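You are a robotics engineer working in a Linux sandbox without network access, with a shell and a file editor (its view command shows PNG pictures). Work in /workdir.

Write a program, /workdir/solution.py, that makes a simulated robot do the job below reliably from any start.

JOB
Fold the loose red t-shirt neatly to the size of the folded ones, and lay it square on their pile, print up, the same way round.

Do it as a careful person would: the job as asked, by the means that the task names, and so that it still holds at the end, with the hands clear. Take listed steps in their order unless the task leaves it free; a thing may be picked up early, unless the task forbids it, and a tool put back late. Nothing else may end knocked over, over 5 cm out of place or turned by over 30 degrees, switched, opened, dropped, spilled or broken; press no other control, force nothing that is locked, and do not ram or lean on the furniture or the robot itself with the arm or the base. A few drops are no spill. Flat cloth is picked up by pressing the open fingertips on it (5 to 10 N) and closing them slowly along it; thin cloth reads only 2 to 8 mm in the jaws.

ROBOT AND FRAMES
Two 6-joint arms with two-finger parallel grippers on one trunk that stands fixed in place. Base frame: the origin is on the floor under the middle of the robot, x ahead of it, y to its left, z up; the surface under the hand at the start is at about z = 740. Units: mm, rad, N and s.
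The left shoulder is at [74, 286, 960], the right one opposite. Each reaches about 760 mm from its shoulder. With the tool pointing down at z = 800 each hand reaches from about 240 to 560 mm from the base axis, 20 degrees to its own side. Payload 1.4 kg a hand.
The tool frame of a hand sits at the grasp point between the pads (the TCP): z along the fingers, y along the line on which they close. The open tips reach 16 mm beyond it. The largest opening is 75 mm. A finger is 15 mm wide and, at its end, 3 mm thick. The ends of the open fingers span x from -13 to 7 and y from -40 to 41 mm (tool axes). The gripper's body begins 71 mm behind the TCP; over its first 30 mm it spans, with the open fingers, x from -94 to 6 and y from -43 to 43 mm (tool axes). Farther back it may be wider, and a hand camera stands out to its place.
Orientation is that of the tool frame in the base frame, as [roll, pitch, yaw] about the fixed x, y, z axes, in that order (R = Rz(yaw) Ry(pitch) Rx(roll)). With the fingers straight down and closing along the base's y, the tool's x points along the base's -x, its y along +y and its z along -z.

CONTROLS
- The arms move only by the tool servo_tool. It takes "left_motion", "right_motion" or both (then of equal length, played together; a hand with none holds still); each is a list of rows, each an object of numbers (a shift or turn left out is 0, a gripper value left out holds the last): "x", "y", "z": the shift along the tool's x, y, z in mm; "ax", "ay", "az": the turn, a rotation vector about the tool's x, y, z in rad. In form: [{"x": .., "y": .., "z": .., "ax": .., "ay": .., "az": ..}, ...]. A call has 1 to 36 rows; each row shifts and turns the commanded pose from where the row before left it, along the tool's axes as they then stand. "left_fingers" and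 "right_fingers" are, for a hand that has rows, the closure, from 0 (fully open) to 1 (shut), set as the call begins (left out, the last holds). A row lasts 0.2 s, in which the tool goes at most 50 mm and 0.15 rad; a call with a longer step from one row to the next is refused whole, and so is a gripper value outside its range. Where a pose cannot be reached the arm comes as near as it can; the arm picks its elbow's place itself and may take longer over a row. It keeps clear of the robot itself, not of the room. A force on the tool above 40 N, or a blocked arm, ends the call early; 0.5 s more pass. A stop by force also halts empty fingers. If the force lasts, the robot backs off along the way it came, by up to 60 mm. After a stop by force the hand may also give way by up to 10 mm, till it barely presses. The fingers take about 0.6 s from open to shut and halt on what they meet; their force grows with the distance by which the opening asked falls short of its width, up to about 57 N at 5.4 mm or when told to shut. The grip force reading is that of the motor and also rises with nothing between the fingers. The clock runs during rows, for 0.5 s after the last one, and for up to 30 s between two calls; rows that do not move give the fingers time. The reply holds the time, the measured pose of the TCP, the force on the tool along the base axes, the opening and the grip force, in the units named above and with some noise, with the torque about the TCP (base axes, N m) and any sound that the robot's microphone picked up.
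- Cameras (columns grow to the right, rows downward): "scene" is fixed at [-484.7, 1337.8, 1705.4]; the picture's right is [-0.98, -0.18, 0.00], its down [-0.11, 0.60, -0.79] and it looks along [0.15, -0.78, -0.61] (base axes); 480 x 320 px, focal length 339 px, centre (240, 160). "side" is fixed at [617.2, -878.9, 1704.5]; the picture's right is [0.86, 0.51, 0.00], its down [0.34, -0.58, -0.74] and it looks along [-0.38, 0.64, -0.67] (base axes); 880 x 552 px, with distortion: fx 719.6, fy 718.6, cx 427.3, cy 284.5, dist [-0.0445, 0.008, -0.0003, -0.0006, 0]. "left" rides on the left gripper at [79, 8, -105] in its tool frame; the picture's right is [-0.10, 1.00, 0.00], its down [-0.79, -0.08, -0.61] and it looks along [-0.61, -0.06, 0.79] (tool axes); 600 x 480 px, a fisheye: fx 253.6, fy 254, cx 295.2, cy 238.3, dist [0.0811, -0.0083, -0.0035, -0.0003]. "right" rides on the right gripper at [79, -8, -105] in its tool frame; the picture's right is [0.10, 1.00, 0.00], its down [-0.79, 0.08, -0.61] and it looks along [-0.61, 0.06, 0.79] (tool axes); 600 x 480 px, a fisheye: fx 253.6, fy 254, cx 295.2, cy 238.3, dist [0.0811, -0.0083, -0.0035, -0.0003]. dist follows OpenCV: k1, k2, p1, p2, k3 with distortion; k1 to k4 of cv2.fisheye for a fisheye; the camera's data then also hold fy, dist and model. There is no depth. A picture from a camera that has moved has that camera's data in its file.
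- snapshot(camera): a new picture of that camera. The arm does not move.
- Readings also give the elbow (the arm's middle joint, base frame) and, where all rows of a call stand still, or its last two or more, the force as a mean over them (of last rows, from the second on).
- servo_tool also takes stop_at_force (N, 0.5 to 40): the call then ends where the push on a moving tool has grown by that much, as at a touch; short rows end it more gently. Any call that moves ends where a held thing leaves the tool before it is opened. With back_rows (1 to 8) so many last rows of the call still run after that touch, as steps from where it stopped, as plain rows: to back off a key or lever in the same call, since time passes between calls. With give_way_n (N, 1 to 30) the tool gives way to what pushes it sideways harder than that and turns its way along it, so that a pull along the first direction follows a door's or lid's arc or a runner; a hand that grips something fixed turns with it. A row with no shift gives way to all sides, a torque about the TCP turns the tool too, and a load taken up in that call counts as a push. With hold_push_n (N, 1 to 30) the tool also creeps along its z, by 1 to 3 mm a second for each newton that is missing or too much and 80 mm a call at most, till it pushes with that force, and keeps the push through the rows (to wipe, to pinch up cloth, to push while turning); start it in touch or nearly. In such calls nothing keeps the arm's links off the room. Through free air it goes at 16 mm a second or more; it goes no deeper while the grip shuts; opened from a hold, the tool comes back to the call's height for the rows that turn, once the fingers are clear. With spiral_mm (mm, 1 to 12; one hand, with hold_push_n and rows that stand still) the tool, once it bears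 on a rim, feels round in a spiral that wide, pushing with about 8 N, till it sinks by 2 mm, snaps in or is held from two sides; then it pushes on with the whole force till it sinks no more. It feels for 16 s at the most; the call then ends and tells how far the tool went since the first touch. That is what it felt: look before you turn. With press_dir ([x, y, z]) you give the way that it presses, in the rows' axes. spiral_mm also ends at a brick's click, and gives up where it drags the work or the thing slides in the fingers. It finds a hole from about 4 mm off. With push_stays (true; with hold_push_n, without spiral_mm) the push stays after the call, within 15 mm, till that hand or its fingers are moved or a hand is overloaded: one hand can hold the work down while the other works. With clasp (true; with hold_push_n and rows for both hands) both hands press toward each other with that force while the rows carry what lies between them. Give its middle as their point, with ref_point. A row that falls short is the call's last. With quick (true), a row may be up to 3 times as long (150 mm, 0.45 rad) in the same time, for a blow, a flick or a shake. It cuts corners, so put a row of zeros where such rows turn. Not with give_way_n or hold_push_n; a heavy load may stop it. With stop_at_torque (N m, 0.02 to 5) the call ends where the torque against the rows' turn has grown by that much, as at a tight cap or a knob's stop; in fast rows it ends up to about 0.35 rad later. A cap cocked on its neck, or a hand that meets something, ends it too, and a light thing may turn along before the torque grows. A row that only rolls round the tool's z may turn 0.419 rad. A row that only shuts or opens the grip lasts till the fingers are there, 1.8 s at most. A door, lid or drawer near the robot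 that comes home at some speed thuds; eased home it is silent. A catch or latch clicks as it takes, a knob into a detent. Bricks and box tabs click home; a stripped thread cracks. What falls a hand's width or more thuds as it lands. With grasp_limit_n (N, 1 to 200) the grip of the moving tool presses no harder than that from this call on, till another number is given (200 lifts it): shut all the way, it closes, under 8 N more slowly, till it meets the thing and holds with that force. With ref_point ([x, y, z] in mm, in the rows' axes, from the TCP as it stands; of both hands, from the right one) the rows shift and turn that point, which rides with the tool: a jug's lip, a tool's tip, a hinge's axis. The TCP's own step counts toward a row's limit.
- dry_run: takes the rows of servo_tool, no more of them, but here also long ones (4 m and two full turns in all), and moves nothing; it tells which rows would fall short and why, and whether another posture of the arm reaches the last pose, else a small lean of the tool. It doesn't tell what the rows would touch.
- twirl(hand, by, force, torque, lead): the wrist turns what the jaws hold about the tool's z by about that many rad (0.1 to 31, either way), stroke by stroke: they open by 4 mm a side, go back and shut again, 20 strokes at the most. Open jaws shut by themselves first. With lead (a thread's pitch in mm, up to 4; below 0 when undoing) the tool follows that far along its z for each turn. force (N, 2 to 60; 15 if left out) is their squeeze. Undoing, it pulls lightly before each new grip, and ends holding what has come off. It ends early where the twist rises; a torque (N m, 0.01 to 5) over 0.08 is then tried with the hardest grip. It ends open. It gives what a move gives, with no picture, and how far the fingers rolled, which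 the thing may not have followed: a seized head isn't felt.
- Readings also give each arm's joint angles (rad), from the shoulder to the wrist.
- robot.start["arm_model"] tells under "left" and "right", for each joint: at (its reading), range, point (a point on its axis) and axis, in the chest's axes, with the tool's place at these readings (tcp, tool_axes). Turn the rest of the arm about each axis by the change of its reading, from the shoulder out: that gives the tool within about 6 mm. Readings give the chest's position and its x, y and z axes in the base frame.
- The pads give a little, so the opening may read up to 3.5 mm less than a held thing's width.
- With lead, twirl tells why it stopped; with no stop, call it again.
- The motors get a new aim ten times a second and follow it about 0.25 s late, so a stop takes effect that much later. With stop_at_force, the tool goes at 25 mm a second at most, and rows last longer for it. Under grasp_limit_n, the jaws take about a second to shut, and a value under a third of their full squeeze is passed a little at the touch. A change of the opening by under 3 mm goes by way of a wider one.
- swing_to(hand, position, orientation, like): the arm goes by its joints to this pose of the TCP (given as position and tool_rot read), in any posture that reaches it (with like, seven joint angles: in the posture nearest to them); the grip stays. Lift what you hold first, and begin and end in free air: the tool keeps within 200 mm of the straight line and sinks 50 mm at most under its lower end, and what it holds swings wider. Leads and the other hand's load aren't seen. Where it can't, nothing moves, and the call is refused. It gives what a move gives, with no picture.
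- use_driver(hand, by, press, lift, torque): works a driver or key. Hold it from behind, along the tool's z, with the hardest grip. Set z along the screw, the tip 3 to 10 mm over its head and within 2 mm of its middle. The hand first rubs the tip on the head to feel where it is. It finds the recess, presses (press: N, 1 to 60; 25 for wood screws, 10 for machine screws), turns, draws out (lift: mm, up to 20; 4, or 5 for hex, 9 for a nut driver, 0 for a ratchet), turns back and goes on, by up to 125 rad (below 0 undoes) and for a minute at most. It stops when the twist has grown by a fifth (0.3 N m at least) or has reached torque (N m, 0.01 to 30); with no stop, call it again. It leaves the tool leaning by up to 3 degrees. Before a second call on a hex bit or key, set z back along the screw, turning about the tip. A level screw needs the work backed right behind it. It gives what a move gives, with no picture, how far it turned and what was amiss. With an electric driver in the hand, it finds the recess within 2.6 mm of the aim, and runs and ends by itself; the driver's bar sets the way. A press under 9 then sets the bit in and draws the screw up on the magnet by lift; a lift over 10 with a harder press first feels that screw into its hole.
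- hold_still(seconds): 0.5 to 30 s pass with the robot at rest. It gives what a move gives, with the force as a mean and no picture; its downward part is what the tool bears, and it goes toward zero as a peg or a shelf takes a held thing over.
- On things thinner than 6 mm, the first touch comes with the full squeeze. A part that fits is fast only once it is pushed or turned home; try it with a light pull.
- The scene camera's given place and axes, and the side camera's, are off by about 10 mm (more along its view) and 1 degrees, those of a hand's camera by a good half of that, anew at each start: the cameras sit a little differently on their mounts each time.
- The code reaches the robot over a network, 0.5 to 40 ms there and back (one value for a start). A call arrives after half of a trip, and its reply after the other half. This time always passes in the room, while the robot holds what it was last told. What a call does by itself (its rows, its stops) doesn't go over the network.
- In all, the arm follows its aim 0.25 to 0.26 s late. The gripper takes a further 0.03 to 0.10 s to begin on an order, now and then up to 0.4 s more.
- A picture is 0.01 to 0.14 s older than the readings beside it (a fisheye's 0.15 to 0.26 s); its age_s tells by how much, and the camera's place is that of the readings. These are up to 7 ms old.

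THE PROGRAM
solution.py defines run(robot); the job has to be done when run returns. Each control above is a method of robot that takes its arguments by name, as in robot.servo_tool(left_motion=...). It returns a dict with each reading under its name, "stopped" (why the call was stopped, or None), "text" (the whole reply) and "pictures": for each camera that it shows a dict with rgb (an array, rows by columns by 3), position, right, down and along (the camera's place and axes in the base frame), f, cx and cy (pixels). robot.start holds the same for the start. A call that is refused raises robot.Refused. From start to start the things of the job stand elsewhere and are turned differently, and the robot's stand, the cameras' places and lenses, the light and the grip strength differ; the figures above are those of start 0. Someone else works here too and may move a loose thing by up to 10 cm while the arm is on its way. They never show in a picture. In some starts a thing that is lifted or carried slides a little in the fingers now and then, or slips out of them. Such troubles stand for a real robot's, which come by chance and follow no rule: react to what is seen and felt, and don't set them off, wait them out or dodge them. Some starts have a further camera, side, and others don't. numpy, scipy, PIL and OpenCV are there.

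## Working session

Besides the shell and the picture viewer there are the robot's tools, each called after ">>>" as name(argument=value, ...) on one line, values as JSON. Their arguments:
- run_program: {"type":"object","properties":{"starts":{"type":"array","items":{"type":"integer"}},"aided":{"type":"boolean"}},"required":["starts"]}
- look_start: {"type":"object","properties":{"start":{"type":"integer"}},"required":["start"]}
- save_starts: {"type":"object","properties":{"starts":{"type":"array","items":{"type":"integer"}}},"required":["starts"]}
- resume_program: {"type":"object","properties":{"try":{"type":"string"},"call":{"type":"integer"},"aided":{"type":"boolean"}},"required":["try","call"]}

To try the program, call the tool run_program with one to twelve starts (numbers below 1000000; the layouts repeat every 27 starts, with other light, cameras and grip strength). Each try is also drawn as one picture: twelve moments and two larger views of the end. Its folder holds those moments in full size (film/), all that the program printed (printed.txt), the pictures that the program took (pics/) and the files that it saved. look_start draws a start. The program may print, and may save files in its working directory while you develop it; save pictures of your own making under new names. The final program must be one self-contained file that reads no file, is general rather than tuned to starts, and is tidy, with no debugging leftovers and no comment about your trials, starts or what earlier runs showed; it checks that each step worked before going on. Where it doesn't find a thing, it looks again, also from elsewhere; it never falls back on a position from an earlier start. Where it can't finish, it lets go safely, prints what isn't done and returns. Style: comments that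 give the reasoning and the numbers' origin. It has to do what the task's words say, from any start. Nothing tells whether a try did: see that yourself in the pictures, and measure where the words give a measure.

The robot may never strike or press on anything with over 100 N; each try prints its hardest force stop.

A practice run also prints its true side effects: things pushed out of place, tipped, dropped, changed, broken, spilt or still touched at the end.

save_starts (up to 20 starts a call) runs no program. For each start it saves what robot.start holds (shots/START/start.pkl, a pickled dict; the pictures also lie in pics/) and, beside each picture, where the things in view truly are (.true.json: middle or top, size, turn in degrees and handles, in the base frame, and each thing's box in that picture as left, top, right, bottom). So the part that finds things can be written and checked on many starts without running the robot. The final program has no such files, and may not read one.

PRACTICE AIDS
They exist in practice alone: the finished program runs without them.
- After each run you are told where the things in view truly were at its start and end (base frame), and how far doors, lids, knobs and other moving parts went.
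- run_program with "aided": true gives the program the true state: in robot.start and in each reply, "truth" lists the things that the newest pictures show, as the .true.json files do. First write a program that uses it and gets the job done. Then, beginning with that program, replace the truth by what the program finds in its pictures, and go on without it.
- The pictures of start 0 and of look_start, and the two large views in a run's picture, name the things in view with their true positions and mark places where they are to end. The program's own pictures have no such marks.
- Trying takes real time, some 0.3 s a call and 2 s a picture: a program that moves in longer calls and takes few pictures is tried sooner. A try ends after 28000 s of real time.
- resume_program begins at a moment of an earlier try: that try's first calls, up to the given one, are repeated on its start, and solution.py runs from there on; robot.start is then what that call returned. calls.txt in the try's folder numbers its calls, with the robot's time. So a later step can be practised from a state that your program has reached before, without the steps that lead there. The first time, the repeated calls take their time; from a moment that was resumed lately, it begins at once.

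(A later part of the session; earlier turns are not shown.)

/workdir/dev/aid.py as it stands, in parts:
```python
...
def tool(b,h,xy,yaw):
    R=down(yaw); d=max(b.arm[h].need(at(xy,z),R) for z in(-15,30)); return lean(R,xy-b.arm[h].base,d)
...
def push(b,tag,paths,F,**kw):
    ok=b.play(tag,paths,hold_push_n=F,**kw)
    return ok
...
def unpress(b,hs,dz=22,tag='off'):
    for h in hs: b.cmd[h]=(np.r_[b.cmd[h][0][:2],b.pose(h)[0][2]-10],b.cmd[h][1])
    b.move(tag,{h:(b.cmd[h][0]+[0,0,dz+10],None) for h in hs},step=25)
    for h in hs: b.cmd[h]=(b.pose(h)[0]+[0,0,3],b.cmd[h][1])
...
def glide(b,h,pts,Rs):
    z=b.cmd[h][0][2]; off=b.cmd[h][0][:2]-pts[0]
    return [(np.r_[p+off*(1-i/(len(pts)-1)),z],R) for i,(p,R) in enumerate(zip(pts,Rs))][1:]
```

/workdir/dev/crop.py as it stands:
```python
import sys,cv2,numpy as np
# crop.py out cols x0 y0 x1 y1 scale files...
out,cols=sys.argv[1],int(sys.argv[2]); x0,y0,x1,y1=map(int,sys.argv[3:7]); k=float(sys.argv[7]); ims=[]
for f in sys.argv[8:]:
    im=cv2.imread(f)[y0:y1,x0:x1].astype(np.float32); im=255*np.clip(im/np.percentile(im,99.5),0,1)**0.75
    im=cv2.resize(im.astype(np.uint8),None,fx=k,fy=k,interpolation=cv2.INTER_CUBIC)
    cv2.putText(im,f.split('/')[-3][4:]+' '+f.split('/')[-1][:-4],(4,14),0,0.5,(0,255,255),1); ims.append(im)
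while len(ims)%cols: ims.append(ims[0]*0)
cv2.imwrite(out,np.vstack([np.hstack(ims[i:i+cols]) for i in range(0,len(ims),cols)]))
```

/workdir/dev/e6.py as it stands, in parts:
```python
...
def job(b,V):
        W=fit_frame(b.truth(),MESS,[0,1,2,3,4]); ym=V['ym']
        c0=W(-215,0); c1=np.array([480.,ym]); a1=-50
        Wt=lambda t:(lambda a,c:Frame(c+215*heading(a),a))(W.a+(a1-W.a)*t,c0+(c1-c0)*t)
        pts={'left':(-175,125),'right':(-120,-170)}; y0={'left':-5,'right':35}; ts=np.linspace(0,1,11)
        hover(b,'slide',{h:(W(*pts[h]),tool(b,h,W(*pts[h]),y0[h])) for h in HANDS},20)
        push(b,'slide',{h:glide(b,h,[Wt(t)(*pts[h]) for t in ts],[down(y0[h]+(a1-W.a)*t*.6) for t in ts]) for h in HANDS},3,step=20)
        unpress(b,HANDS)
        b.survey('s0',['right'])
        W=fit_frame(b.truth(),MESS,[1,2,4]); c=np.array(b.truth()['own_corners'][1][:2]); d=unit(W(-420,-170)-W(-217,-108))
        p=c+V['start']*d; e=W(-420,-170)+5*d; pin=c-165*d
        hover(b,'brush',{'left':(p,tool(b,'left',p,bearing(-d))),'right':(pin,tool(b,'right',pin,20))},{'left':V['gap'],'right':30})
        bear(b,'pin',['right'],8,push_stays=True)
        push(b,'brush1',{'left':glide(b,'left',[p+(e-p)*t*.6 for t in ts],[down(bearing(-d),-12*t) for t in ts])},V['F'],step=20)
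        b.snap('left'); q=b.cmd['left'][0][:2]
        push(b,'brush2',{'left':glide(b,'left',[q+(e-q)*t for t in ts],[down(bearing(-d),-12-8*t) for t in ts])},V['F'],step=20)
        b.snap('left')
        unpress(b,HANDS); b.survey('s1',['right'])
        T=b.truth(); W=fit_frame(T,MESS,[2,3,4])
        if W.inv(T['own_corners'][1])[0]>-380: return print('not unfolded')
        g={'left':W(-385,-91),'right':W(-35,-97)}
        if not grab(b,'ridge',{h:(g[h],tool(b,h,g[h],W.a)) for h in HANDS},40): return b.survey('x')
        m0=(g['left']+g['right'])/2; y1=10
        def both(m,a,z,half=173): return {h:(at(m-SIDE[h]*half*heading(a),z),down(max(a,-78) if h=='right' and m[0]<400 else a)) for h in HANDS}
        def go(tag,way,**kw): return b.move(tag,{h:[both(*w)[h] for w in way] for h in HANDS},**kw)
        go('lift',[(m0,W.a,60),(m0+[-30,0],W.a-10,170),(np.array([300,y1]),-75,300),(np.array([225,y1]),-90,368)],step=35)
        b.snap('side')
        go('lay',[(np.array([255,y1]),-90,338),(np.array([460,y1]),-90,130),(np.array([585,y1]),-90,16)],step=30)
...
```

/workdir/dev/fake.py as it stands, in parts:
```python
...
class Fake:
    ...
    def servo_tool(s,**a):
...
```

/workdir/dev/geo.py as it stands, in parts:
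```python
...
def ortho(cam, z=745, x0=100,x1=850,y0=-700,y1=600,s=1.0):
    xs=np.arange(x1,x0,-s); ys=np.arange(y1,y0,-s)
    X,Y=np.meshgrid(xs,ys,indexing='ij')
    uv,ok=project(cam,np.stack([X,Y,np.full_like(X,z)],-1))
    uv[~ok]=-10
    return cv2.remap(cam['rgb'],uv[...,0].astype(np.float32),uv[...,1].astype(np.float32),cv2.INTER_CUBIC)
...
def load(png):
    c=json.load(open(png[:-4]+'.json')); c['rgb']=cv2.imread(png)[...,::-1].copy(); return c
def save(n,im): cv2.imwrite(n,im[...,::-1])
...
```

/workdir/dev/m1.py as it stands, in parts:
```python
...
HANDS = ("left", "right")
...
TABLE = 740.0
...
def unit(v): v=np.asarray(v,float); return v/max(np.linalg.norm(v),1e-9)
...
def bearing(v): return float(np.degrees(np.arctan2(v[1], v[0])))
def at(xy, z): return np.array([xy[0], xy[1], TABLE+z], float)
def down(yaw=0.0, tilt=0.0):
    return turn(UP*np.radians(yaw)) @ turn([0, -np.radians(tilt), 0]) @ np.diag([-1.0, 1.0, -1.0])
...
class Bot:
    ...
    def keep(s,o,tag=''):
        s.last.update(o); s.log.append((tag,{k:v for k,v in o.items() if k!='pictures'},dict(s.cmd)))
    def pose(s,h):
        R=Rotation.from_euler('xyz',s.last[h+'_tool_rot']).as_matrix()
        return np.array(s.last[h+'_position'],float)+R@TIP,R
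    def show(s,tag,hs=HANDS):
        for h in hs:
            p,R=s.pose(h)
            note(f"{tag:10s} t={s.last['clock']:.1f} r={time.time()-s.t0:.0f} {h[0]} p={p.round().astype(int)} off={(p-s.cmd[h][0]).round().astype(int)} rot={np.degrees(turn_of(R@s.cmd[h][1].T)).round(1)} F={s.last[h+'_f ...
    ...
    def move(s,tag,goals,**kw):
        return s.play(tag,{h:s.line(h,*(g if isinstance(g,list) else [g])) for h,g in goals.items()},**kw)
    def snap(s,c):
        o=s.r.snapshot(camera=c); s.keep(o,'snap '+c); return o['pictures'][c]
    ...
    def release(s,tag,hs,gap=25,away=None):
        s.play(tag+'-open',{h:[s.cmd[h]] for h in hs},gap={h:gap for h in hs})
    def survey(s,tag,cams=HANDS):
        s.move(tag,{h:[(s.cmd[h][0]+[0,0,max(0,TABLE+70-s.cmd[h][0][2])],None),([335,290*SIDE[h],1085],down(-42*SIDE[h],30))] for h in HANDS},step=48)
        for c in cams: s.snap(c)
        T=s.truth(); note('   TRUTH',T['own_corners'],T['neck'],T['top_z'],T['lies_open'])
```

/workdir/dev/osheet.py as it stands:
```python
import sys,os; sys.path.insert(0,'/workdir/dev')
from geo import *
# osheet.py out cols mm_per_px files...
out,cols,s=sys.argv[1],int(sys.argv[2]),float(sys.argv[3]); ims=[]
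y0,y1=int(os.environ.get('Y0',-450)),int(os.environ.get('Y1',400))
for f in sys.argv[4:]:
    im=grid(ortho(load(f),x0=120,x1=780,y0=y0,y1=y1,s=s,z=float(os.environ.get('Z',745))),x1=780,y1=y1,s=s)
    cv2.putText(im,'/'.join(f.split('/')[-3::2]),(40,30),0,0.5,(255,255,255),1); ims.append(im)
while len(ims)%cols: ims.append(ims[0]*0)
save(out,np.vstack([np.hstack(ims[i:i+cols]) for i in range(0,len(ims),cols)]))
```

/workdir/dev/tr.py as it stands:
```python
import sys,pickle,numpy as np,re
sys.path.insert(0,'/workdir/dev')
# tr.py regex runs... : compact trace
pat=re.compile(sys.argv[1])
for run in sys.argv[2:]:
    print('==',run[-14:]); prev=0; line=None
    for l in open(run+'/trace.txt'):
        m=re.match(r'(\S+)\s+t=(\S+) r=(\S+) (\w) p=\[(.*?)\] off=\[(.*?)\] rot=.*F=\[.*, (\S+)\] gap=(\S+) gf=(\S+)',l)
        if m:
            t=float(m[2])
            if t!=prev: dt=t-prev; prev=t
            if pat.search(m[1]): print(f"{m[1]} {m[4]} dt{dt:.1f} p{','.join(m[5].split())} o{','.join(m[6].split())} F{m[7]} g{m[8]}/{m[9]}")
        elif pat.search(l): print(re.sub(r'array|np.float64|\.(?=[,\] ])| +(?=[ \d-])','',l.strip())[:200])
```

```bash
cd /workdir; ls runs/007_start*/pics/*.png runs/006_start14/pics/*.png| tr '\n' ' '; python3 dev/tr.py 'hem|frame' runs/007_start*
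```

```text
runs/006_start14/pics/000_left.png runs/006_start14/pics/000_right.png runs/006_start14/pics/000_scene.png runs/006_start14/pics/000_side.png runs/006_start14/pics/003_left.png runs/006_start14/pics/004_right.png runs/006_start14/pics/008_left.png runs/006_start14/pics/009_right.png runs/006_start14/pics/014_left.png runs/006_start14/pics/020_left.png runs/006_start14/pics/021_right.png runs/006_start14/pics/026_left.png runs/006_start14/pics/032_left.png runs/006_start14/pics/033_right.png runs/006_start14/pics/038_left.png runs/007_start0/pics/000_left.png runs/007_start0/pics/000_right.png runs/007_start0/pics/000_scene.png runs/007_start0/pics/000_side.png runs/007_start0/pics/006_right.png runs/007_start0/pics/010_right.png runs/007_start0/pics/016_right.png runs/007_start0/pics/020_left.png runs/007_start0/pics/021_right.png runs/007_start0/pics/025_left.png runs/007_start0/pics/026_right.png runs/007_start10/pics/000_left.png runs/007_start10/pics/000_right.png runs/007_start10/pics/000_scene.png runs/007_start10/pics/000_side.png runs/007_start10/pics/006_right.png runs/007_start10/pics/010_right.png runs/007_start10/pics/016_right.png runs/007_start10/pics/020_left.png runs/007_start10/pics/021_right.png runs/007_start10/pics/025_left.png runs/007_start10/pics/026_right.png runs/007_start7/pics/000_left.png runs/007_start7/pics/000_right.png runs/007_start7/pics/000_scene.png runs/007_start7/pics/000_side.png runs/007_start7/pics/006_right.png runs/007_start7/pics/010_right.png runs/007_start7/pics/016_right.png runs/007_start7/pics/020_left.png runs/007_start7/pics/021_right.png runs/007_start7/pics/025_left.png runs/007_start7/pics/026_right.png == uns/007_start0
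frame [60124]13 [([-396,169]), ([-216,-109]), ([-81,-254]), ([-128,34]), ([-0,0])]
frame [658-139]-39 [([-404,152]), ([-204,-112]), ([-89,-252]), ([-128,35]), ([-5,2])]
hem-hov r dt2.3 p430,-94,768 o5,3,8 F0.7 g40.0/0.0
hem-dn r dt0.9 p425,-97,743 o4,2,9 F5.2 g40.0/0.0
hem-shut r dt3.1 p423,-98,743 o2,1,9 F3.7 g4.2/25.4
== ns/007_start10
frame [701-25]4 [([-397,169]), ([-217,-109]), ([-81,-255]), ([-127,35]), ([0,0])]
frame [687-99]-23 [([-360,186]), ([-213,-106]), ([-82,-256]), ([-130,30]), ([-3,-0])]
hem-hov r dt2.5 p448,-108,769 o3,3,9 F0.5 g40.0/0.1
hem-dn r dt1.0 p445,-112,741 o2,3,8 F2.5 g40.0/0.0
hem-shut r dt3.1 p446,-113,741 o3,1,7 F2.3 g3.2/26.4
== uns/007_start7
frame [566-78]-17 [([-397,169]), ([-217,-109]), ([-81,-254]), ([-128,34]), ([0,1])]
frame [637-141]-36 [([-371,181]), ([-215,-108]), ([-82,-254]), ([-126,35]), ([-1,0])]
hem-hov r dt2.5 p397,-98,764 o1,4,4 F0.6 g40.0/0.0
hem-dn r dt1.0 p397,-101,743 o1,4,8 F8.1 g40.0/0.7
hem-shut r dt3.6 p395,-101,743 o0,4,9 F7.5 g4.3/27.2
```

```bash
cd /workdir; python3 dev/crop.py view/a.png 3 150 80 450 300 1.7 runs/007_start{0,7,10}/pics/010_right.png runs/006_start14/pics/004_right.png runs/006_start14/pics/009_right.png runs/006_start14/pics/033_right.png;  Y0=-450 Y1=350 python3 dev/osheet.py view/b.png 3 1.5 runs/007_start{0,7,10}/pics/016_right.png runs/006_start14/pics/{014,026,038}_left.png
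```

```text
(no output)
```

View /workdir/view/a.png

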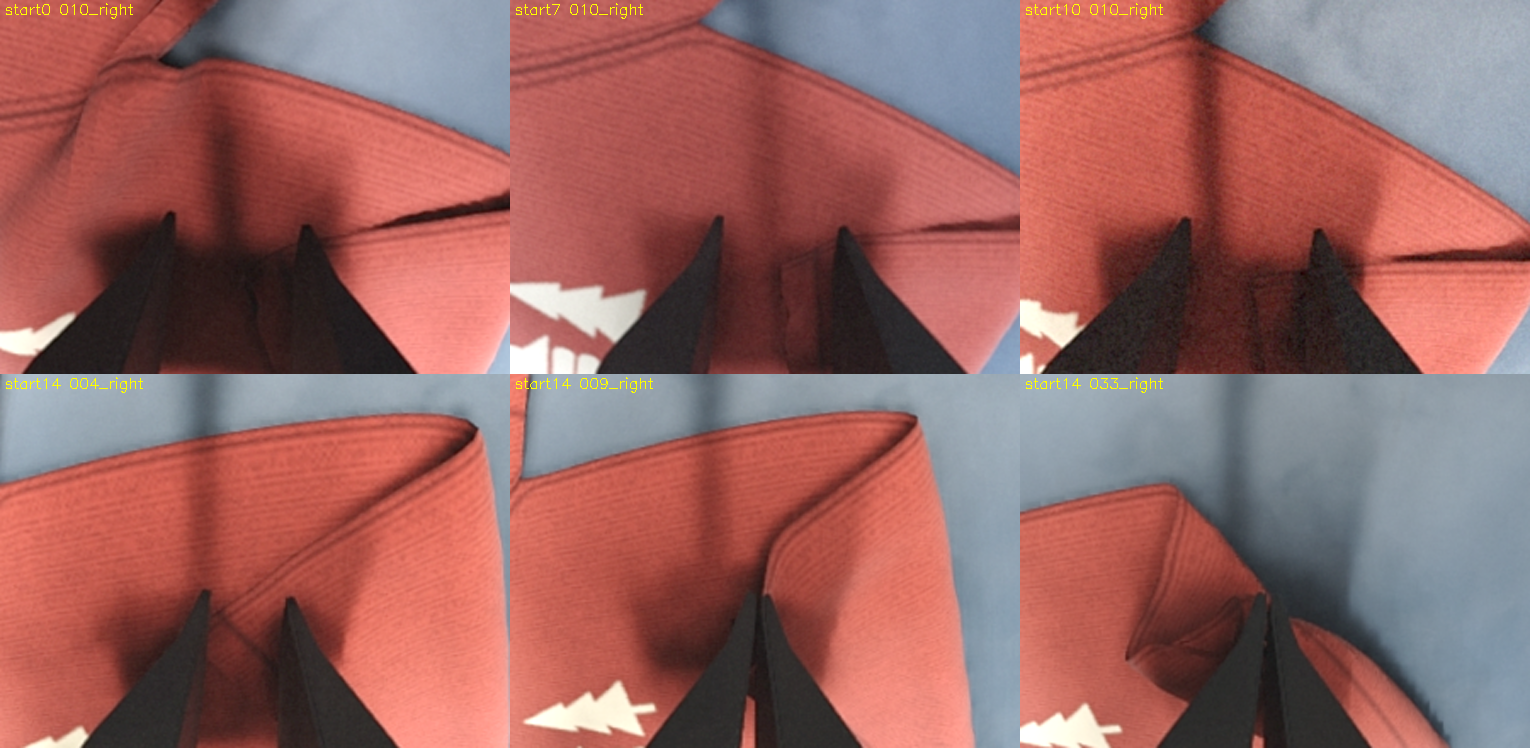

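View /workdir/view/b.png

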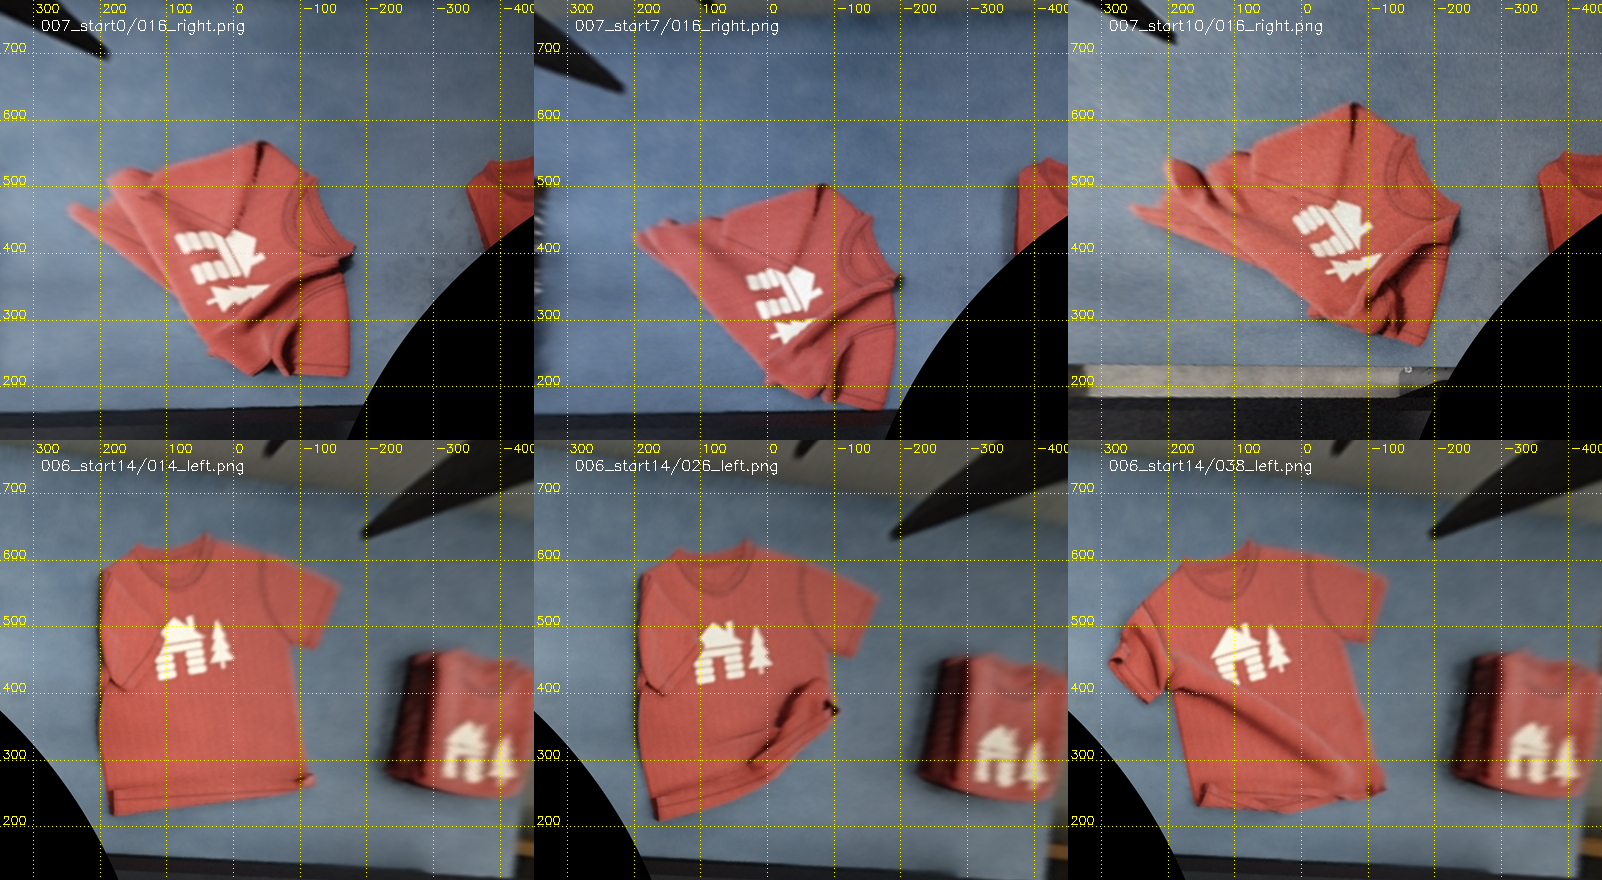

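```bash
cd /workdir; cat > dev/flap.py <<'E'
import sys; sys.path.insert(0,'/workdir/dev')
from geo import *
ims=[]
for f,c in [('runs/008_start0/pics/007_right.png',(408,-98)),('runs/008_start7/pics/007_right.png',(392,-96)),('runs/008_start10/pics/007_right.png',(490,-145)),('runs/006_start14/pics/000_left.png',(445,-60)),('shots/6/pics/000_left.png',(362,-118)),('shots/9/pics/000_right.png',(374,-40))]:
    cam=load(f); im=ortho(cam,z=750,x0=c[0]-130,x1=c[0]+70,y0=c[1]-90,y1=c[1]+140,s=0.45)
    g=np.log(im[...,0].astype(np.float32)+5); hp=cv2.GaussianBlur(g,(0,0),2)-cv2.GaussianBlur(g,(0,0),14)
    v=np.clip(128+hp*900,0,255).astype(np.uint8); v=cv2.cvtColor(v,cv2.COLOR_GRAY2RGB)
    ims.append((0.35*im+0.65*v).astype(np.uint8)[:444,:510])
save('view/a.png',np.vstack([np.hstack(ims[:3]),np.hstack(ims[3:])]))
E
python3 dev/flap.py
```

```text
(no output)
```

View /workdir/view/a.png

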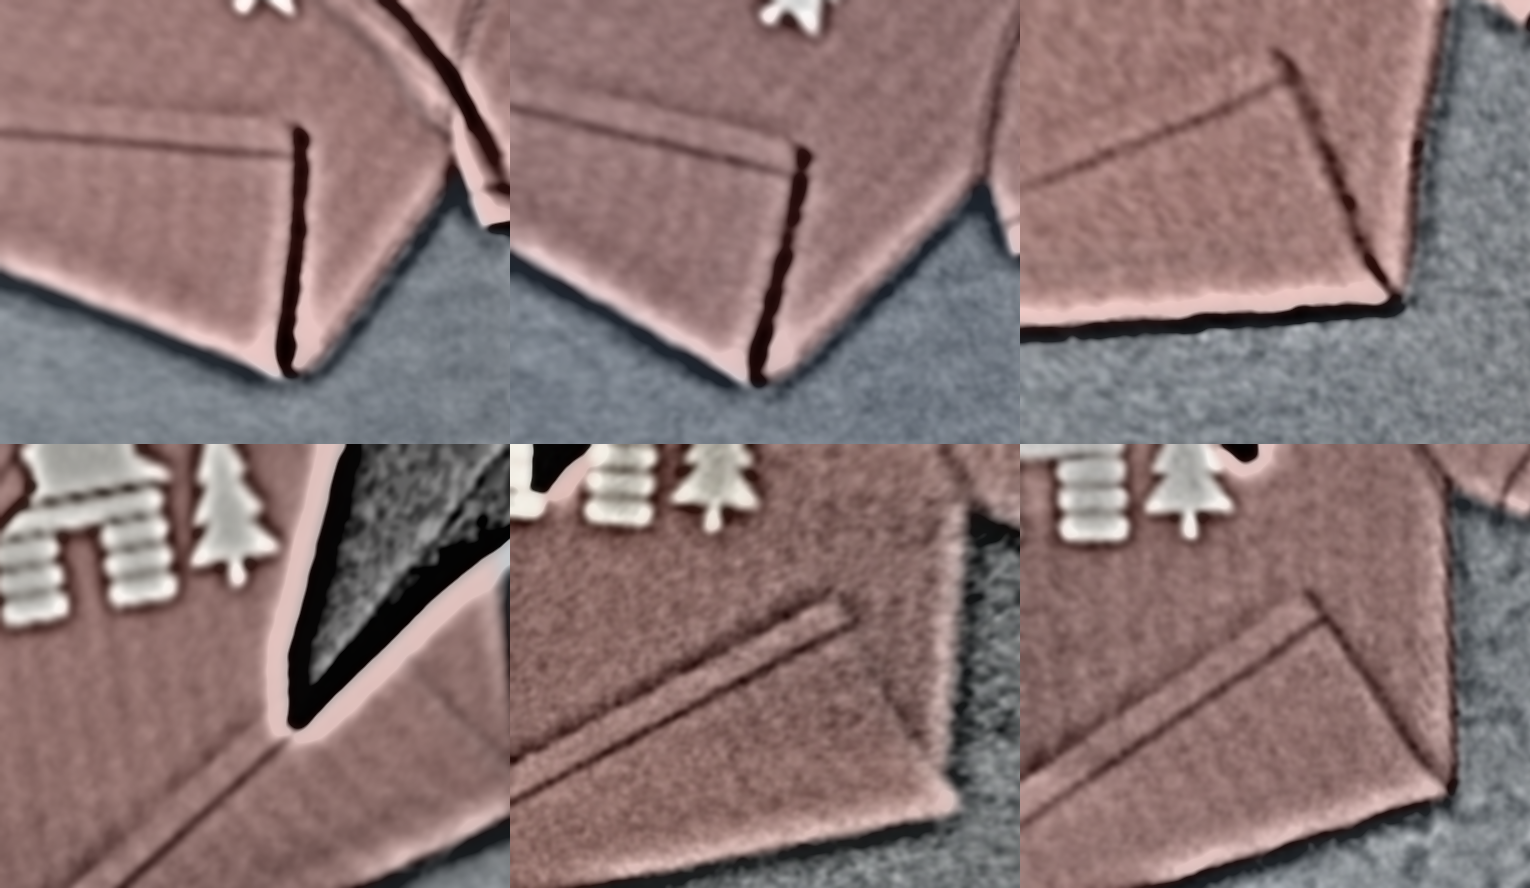

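```bash
cd /workdir; python3 - <<'E'
s=open('dev/aid.py').read()
s+='''
def settle(b,tag,g,z,tol=2.5,n=3):
    for i in range(n):
        err={h:at(xy,z)-b.pose(h)[0] for h,(xy,R) in g.items()}
        if max(np.abs(e*[1,1,.6]).max() for e in err.values())<tol: break
        b.move(tag,{h:(b.cmd[h][0]+e*0.85,None) for h,e in err.items()})
def hover(b,tag,g,gap,z=0):
    b.move(tag+'-hov',{h:[(at(xy,max(z+55,min(b.cmd[h][0][2]-TABLE,z+90))),R),(at(xy,z+17),R)] for h,(xy,R) in g.items()},gap=gap if isinstance(gap,dict) else {h:gap for h in g},step=48)
    settle(b,tag+'-fix',g,z+14)
def still(b,tag,hs,n,gap={},**kw):
    a=dict(kw)
    for h in hs:
        a[h+'_motion']=[{'x':0.}]*n
        if h in gap: a[h+'_fingers']=float(1-gap[h]/75)
    b.keep(b.r.servo_tool(**a),tag); b.show(tag,hs)
def bear(b,tag,hs,F,n=8,**kw): still(b,tag,hs,n,hold_push_n=F,**kw)
def grab(b,tag,g,G,F=5,look=True,z=0):
    hover(b,tag,g,G,z); bear(b,tag+'-dn',g,F)
    if look:
        for h in g: b.snap(h)
    bear(b,tag+'-shut',g,F,n=1,gap={h:0 for h in g},grasp_limit_n=25)
    unpress(b,g,14,tag+'-up')
    if min(b.last[h+'_finger_gap'] for h in g)<0.8:
        print('missed',tag); b.release(tag,g,G); return False
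    return True
'''
open('dev/aid.py','w').write(s)
e=open('dev/e6.py').read()
e=e.replace(e.split('\n')[0],"VAR={0:dict(carry='fold',ym=0,gap=0,F=2,lean=20,v=-160),7:dict(carry='open',ym=-20,gap=30,F=2,lean=20,v=-140),10:dict(carry='fold',ym=-20,gap=12,F=3,lean=5,v=-150)}")
e=e.replace("        push(b,'slide',{h:glide","        bear(b,'slide-dn',HANDS,3)\n        push(b,'slide',{h:glide")
a=e.index("        p=c+V['start']"); z=e.index("        unpress(b,HANDS); b.survey('s1'")
e=e[:a]+'''        e=W(-420,V['v']); p=c+[0,0]+12*W.ev; d=unit(e-p); p=p-22*d; e=e+25*d; pin=p-150*d
        Rb=down(bearing(-d),-V['lean']*.4)
        hover(b,'brush',{'left':(p,Rb),'right':(pin,tool(b,'right',pin,20))},{'left':V['gap'],'right':30})
        bear(b,'pin',['right'],8,push_stays=True); bear(b,'brush-dn',['left'],V['F'])
        push(b,'brush1',{'left':glide(b,'left',[p+(e-p)*t*.55 for t in ts],[down(bearing(-d),-V['lean']*(.4+.6*t)) for t in ts])},V['F'],step=20)
        b.snap('left'); b.snap('side'); q=b.cmd['left'][0][:2]
        push(b,'brush2',{'left':glide(b,'left',[q+(e-q)*t for t in ts],[down(bearing(-d),-max(V['lean'],20*t)) for t in ts])},V['F'],step=20)
        b.snap('left')
'''+e[z:]
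e=e.replace(">-380: return",">-370: return")
open('dev/e7.py','w').write(e)
E
cat dev/m1.py dev/aid.py dev/e7.py > solution.py; sed -i 's/>-370: return/>-370 and b.last["left_finger_gap"]!=3.0: return/' solution.py; cd dev; python3 fake.py 0 7 10
```

```text
(no output)
```

>>> run_program(starts=[0,7,10], aided=true)

```text
start 0: the program ran to its end; ended at 122 s after 86 calls; force stops 0; side effects: none; picture: runs/009_start0/film.png
truly, at the start (base frame, mm): red t-shirt middle [416.0, -30.0, 744.0], its own corners (two of the hem, then the upper outer ends) [[177.0, 99.0, 756.0], [415.0, -131.0, 749.0], [579.0, -242.0, 743.0], [469.0, 28.0, 748.0]], the middle of its top edge [601.0, 24.0, 742.0], 82% lying open; red tape gun middle [355.0, 385.0, 769.0], turned 0.0 degrees; folded red t-shirt middle [400.0, -462.0, 771.0], turned -73.0 degrees; folded red t-shirt middle [409.0, -451.0, 750.0], turned -75.0 degrees
truly, at the end (base frame, mm): red t-shirt middle [517.0, -393.0, 789.0], its own corners (two of the hem, then the upper outer ends) [[546.0, -474.0, 741.0], [575.0, -422.0, 741.0], [494.0, -343.0, 741.0], [522.0, -367.0, 748.0]], the middle of its top edge [491.0, -304.0, 741.0], 18% lying open; folded red t-shirt middle [400.0, -462.0, 771.0], turned -73.0 degrees; red tape gun middle [355.0, 385.0, 769.0], turned 0.0 degrees; folded red t-shirt middle [409.0, -451.0, 750.0], turned -75.0 degrees; brown carton right wall middle [337.0, 565.0, 744.0], turned to 2.0 degrees (shut 90.0, open 0.0); brown carton right bottom flap middle [259.0, 565.0, 744.0], turned to -0.0 degrees (shut 90.0, open 0.0); brown carton right top flap middle [414.0, 565.0, 744.0], turned to -0.0 degrees (shut 90.0, open 0.0)
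truly, parts that move: brown carton right wall turns from 90 (shut) to 0 (open) degrees: 2 at the start, 2 to 2 on the way, 2 at the end; brown carton right bottom flap turns from 90 (shut) to 0 (open) degrees: -0 at the start, -0 to -0 on the way, -0 at the end; brown carton right top flap turns from 90 (shut) to 0 (open) degrees: -0 at the start, -0 to -0 on the way, -0 at the end; brown carton back top flap turns from 90 (shut) to 0 (open) degrees: 0 at the start, 0 to 0 on the way, 0 at the end; brown carton back wall turns from 90 (shut) to 0 (open) degrees: 178 at the start, 178 to 178 on the way, 178 at the end; brown carton back bottom flap turns from 90 (shut) to 0 (open) degrees: 0 at the start, 0 to 0 on the way, 0 at the end
carry None ['right hand out of reach, approached as far as the arm can: row 25 (row 25: joint 6 at its end (1 is at the shoulder); short by 12.0 mm and 0.105 rad)']
put None ['right hand out of reach, approached as far as the arm can: row 2 (row 2: joint 4, 6 at its end (1 is at the shoulder); short by 5.0 mm and 0.14 rad)']
put-open None ['right hand out of reach, approached as far as the arm can: row 1 (row 1: joint 4, 6 at its end (1 is at the shoulder); short by 3.0 mm and 0.122 rad)']
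up None ['right hand out of reach, approached as far as the arm can: row 1 (row 1: joint 4, 6 at its end (1 is at the shoulder); short by 2.0 mm and 0.14 rad)']

start 7: the program ran to its end; ended at 120 s after 86 calls; force stops 0; side effects: none; picture: runs/009_start7/film.png
truly, at the start (base frame, mm): red t-shirt middle [378.0, -34.0, 744.0], its own corners (two of the hem, then the upper outer ends) [[235.0, 197.0, 756.0], [327.0, -121.0, 749.0], [416.0, -299.0, 743.0], [454.0, -9.0, 749.0]], the middle of its top edge [567.0, -78.0, 742.0], 81% lying open; folded red t-shirt middle [399.0, -470.0, 771.0], turned -94.0 degrees; folded red t-shirt middle [409.0, -471.0, 750.0], turned -97.0 degrees; red tape gun middle [356.0, 385.0, 769.0], turned 0.0 degrees
truly, at the end (base frame, mm): red t-shirt middle [352.0, -392.0, 785.0], its own corners (two of the hem, then the upper outer ends) [[362.0, -390.0, 794.0], [451.0, -462.0, 796.0], [374.0, -336.0, 751.0], [278.0, -275.0, 761.0]], the middle of its top edge [370.0, -297.0, 742.0], 25% lying open; folded red t-shirt middle [399.0, -470.0, 771.0], turned -94.0 degrees; red tape gun middle [356.0, 385.0, 769.0], turned 0.0 degrees; folded red t-shirt middle [409.0, -471.0, 750.0], turned -97.0 degrees; brown carton right top flap middle [414.0, 565.0, 744.0], turned to -0.0 degrees (shut 90.0, open 0.0)
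truly, parts that move: brown carton right wall turns from 90 (shut) to 0 (open) degrees: 2 at the start, 2 to 2 on the way, 2 at the end; brown carton right top flap turns from 90 (shut) to 0 (open) degrees: -0 at the start, -0 to -0 on the way, -0 at the end

start 10: the program ran to its end; ended at 117 s after 84 calls; force stops 0; side effects: none; picture: runs/009_start10/film.png
truly, at the start (base frame, mm): red t-shirt middle [509.0, -50.0, 744.0], its own corners (two of the hem, then the upper outer ends) [[292.0, 113.0, 756.0], [492.0, -150.0, 750.0], [639.0, -285.0, 743.0], [571.0, 0.0, 749.0]], the middle of its top edge [701.0, -25.0, 742.0], 82% lying open; folded red t-shirt middle [394.0, -468.0, 771.0], turned -80.0 degrees; folded red t-shirt middle [405.0, -456.0, 750.0], turned -82.0 degrees; red tape gun middle [406.0, 385.0, 769.0], turned 0.0 degrees
truly, at the end (base frame, mm): red t-shirt middle [575.0, -455.0, 769.0], its own corners (two of the hem, then the upper outer ends) [[559.0, -523.0, 742.0], [568.0, -523.0, 747.0], [555.0, -516.0, 798.0], [560.0, -417.0, 741.0]], the middle of its top edge [513.0, -496.0, 781.0], 17% lying open; folded red t-shirt middle [394.0, -468.0, 771.0], turned -80.0 degrees; folded red t-shirt middle [405.0, -456.0, 750.0], turned -82.0 degrees; red tape gun middle [406.0, 385.0, 769.0], turned 0.0 degrees; brown carton right bottom flap middle [310.0, 565.0, 744.0], turned to -0.0 degrees (shut 90.0, open 0.0); brown carton right wall middle [387.0, 565.0, 744.0], turned to 2.0 degrees (shut 90.0, open 0.0)
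truly, parts that move: brown carton back top flap turns from 90 (shut) to 0 (open) degrees: 0 at the start, 0 to 0 on the way, 0 at the end; brown carton right bottom flap turns from 90 (shut) to 0 (open) degrees: -0 at the start, -0 to -0 on the way, -0 at the end; brown carton right wall turns from 90 (shut) to 0 (open) degrees: 2 at the start, 2 to 2 on the way, 2 at the end; brown carton right top flap turns from 90 (shut) to 0 (open) degrees: -0 at the start, -0 to -0 on the way, -0 at the end; brown carton back wall turns from 90 (shut) to 0 (open) degrees: 178 at the start, 178 to 178 on the way, 178 at the end; brown carton back bottom flap turns from 90 (shut) to 0 (open) degrees: 0 at the start, 0 to 0 on the way, 0 at the end
put None ['right hand out of reach, approached as far as the arm can: row 11 (row 11: joint 6 at its end (1 is at the shoulder); short by 7.0 mm and 0.07 rad)']
put-open None ['right hand out of reach, approached as far as the arm can: row 1 (row 1: joint 4, 6 at its end (1 is at the shoulder); short by 3.0 mm and 0.105 rad)']
up None ['right hand out of reach, approached as far as the arm can: row 1 (row 1: joint 4, 6 at its end (1 is at the shoulder); short by 2.0 mm and 0.14 rad)']
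```

```bash
cd /workdir; cat > dev/tags.py <<'E'
import sys,pickle,re,glob
# tags.py run regex : picture files whose preceding step matches
for run in sys.argv[2:]:
    L=pickle.load(open(run+'/log.pkl','rb')); prev=''; fs=sorted(f for f in glob.glob(run+'/pics/*.png') if '/000_' not in f); k=0
    for tag,o,c in L[1:]:
        if tag.startswith('snap'):
            if re.search(sys.argv[1],prev+' '+tag[5:]): print(fs[k])
            k+=1
        else: prev=tag
E
Y0=-400 Y1=400 python3 dev/osheet.py view/a.png 4 2 $(python3 dev/tags.py '^s[1-4] right' runs/009_start{0,7,10}); python3 dev/tr.py 'frame|strip|-up' runs/009_start*
```

```text
== uns/009_start0
frame [60124]13 [([-396,169]), ([-216,-109]), ([-81,-254]), ([-128,34]), ([-0,0])]
frame [636-157]-43 [([-402,150]), ([-201,-111]), ([-89,-248]), ([-131,41]), ([-9,-3])]
frame [627-151]-46 [([-376,116]), ([-416,-189]), ([-83,-236]), ([-127,19]), ([0,-3])]
ridge-up l dt0.9 p291,70,754 o-4,2,-5 F-1.1 g3.8/25.6
ridge-up r dt0.9 p534,-191,745 o2,-1,-11 F0.5 g3.8/25.4
frame [509-200]-99 [([-424,168]), ([-395,79]), ([-39,65]), ([-83,254]), ([-4,10])]
side-up l dt0.7 p408,233,744 o1,-3,-10 F-1.3 g2.6/24.8
side-up r dt0.7 p274,-81,751 o-2,-3,-6 F-0.6 g2.6/23.9
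strip [487-192]-96.51178218707739 [([-415,-27]), ([-396,27]), ([-41,47]), ([-106,-91])]
half-up l dt0.7 p529,205,750 o1,-3,-10 F0.7 g3.5/23.6
packet-up r dt0.7 p510,14,764 o3,3,-7 F1.1 g1.9/24.4
== ns/009_start10
frame [701-25]4 [([-397,169]), ([-217,-109]), ([-81,-255]), ([-127,35]), ([0,0])]
frame [656-180]-45 [([-417,87]), ([-178,-108]), ([-98,-255]), ([-142,34]), ([-22,1])]
frame [644-156]-39 [([-384,128]), ([-423,-155]), ([-82,-244]), ([-125,25]), ([-3,-1])]
ridge-up l dt0.7 p283,15,745 o1,-1,-12 F-0.8 g3.2/25.2
ridge-up r dt0.7 p558,-206,749 o1,0,-9 F0.1 g3.5/25.6
frame [496-190]-99 [([-420,175]), ([-410,41]), ([-45,64]), ([-92,242]), ([0,16])]
side-up l dt0.7 p390,240,748 o0,0,-6 F-0.1 g3.0/24.3
side-up r dt0.7 p277,-66,746 o2,-6,-7 F0.4 g3.5/25.4
strip [475-184]-96.97823724688755 [([-410,-24]), ([-413,24]), ([-48,41]), ([-115,-86])]
half-up l dt0.7 p523,216,748 o0,-3,-12 F1.0 g5.0/24.4
packet-up r dt1.2 p507,22,766 o0,3,-6 F0.5 g9.5/28.0
== uns/009_start7
frame [566-78]-17 [([-397,169]), ([-217,-109]), ([-81,-254]), ([-128,34]), ([0,1])]
frame [614-181]-47 [([-386,176]), ([-215,-108]), ([-81,-250]), ([-126,40]), ([-3,-4])]
frame [607-180]-52 [([-378,118]), ([-419,-185]), ([-82,-244]), ([-127,26]), ([0,-1])]
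ridge-up l dt0.8 p295,72,750 o-7,0,-7 F-0.9 g3.6/29.3
ridge-up r dt0.8 p511,-209,744 o0,-2,-12 F-0.6 g5.8/21.7
frame [505-240]-108 [([-366,150]), ([-424,145]), ([-67,93]), ([-97,267]), ([-49,15])]
side-up l dt0.7 p471,144,747 o6,-2,-11 F1.9 g6.8/21.8
side-up r dt0.7 p284,-70,749 o0,0,-7 F-1.0 g1.8/28.6
strip [486-153]-114.74164406314034 [([-326,19]), ([-391,-19]), ([-33,24]), ([-84,-81])]
half-up l dt0.7 p640,170,755 o15,-4,-12 F1.2 g3.6/27.4
packet-up r dt0.7 p486,-119,757 o1,4,-9 F0.0 g3.6/27.4
```

View /workdir/view/a.png

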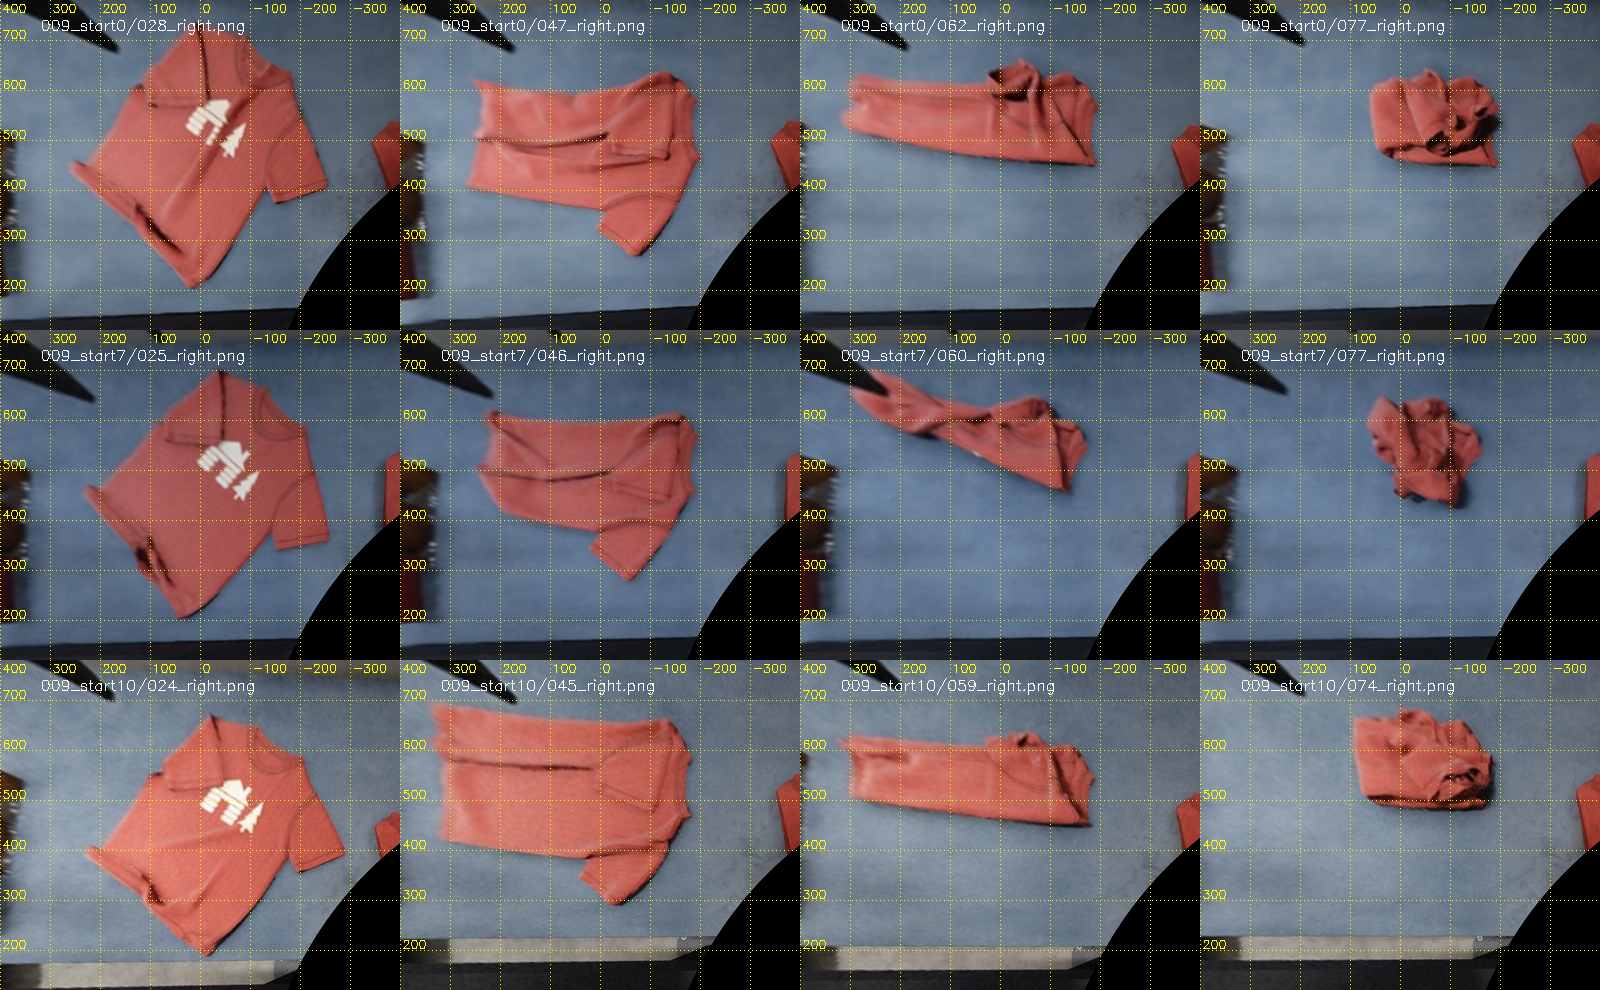

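```bash
cd /workdir; python3 dev/crop.py view/a.png 4 130 60 680 460 0.72 $(python3 dev/tags.py '^(lift|lay|half|carry|put).* side' runs/009_start{0,7})
```

```text
(no output)
```

View /workdir/view/a.png

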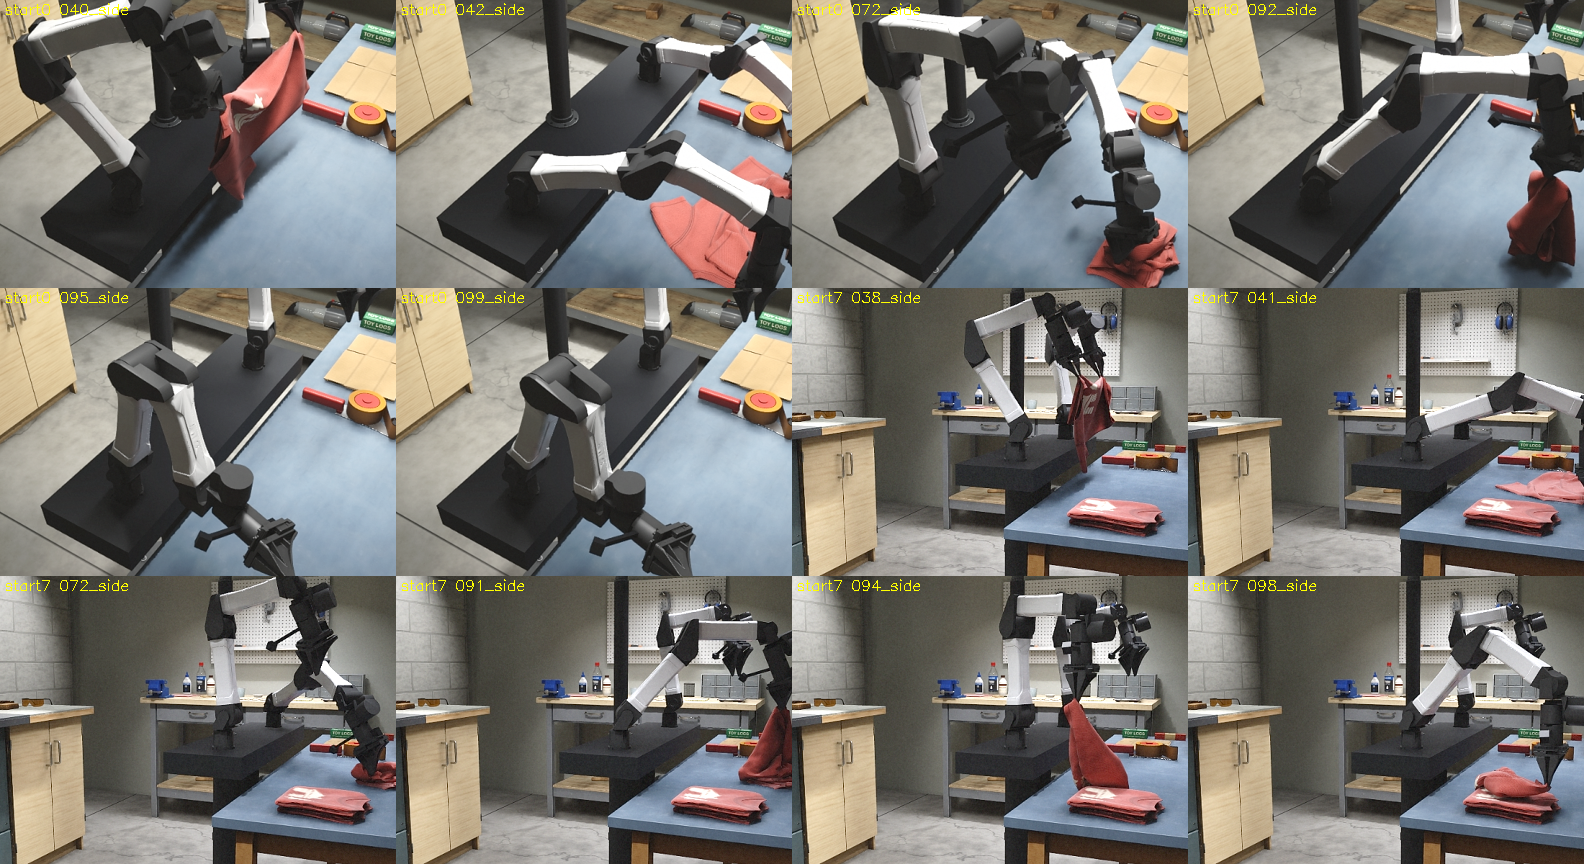

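```bash
cd /workdir; python3 dev/crop.py view/a.png 4 100 60 500 380 1.0 $(python3 dev/tags.py '^(s2 left|side-dn|s3 left)' runs/009_start{0,10}) $(python3 dev/tags.py '^(ridge-dn)' runs/009_start{0,10}); python3 dev/tr.py '^(side|lay|ridge-shut|ridge-dn|TRUTH|   TRUTH)' runs/009_start10
```

```text
== ns/009_start10
layout10 {'carry': 'fold', 'ym':-20, 'gap':12, 'F':3, 'lean':5, 'v':-150}
TRUTH [[420.0,175.0,756.0], [453.0,-132.0,780.0], [407.0,-292.0,742.0], [579.0,-56.0,749.0]] [641.0,-164.0,742.0]780.00.7
TRUTH [[424.0,183.0,754.0], [217.0,-14.0,749.0], [428.0,-296.0,741.0], [562.0,-59.0,749.0]] [641.0,-156.0,742.0]766.00.87
ridge-dn l dt2.1 p286,11,744 o4,-5,0 F4.8 g40.5/0.0
ridge-dn r dt2.1 p560,-209,744 o2,-2,-20 F2.8 g39.5/0.1
ridge-shut l dt3.3 p286,11,743 o4,-5,0 F7.1 g3.2/25.6
ridge-shut r dt3.3 p564,-206,744 o6,1,-20 F3.7 g3.5/25.1
lay l dt4.2 p580,180,766 o-5,-3,10 F0.0 g3.2/25.3
lay r dt4.2 p588,-161,765 o3,2,9 F1.9 g3.2/24.3
lay-open l dt1.0 p581,180,767 o-4,-3,11 F0.0 g30.2/0.1
lay-open r dt1.0 p585,-162,756 o0,1,0 F-0.1 g30.2/0.1
TRUTH [[392.0,253.0,742.0], [522.0,221.0,757.0], [440.0,-135.0,748.0], [272.0,-60.0,741.0]] [480.0,-188.0,742.0]765.00.71
side-hov l dt2.6 p394,238,768 o2,-1,11 F0.5 g40.2/0.0
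side-hov r dt2.6 p279,-56,762 o3,2,5 F0.9 g40.2/0.1
side-fix l dt0.7 p391,238,756 o1,-2,11 F0.2 g40.2/0.0
side-fix r dt0.7 p276,-60,754 o2,0,4 F0.2 g40.2/0.0
side-dn l dt2.2 p393,238,740 o3,-2,-5 F5.7 g40.0/0.1
side-dn r dt2.2 p276,-59,740 o2,0,-10 F5.0 g40.2/0.0
side-shut l dt3.3 p403,238,740 o13,-2,-5 F5.3 g3.0/24.3
side-shut r dt3.3 p281,-60,739 o7,-1,-11 F6.8 g3.5/25.1
side-up l dt0.7 p390,240,748 o0,0,-6 F-0.1 g3.0/24.3
side-up r dt0.7 p277,-66,746 o2,-6,-7 F0.4 g3.5/25.4
side l dt3.5 p540,211,769 o-2,-2,5 F-0.3 g3.0/23.9
side r dt3.5 p565,-102,776 o-3,4,8 F0.9 g3.5/25.3
side-open l dt0.9 p541,211,769 o-1,-2,5 F1.1 g30.0/0.1
side-open r dt0.9 p567,-102,776 o-1,4,8 F-0.3 g29.5/0.1
TRUTH [[549.0,220.0,772.0], [501.0,229.0,750.0], [440.0,-131.0,753.0], [574.0,-80.0,765.0]] [475.0,-184.0,742.0]778.00.39
TRUTH [[521.0,-206.0,746.0], [466.0,-193.0,774.0], [442.0,-134.0,750.0], [578.0,-73.0,762.0]] [481.0,-184.0,742.0]797.00.22
```

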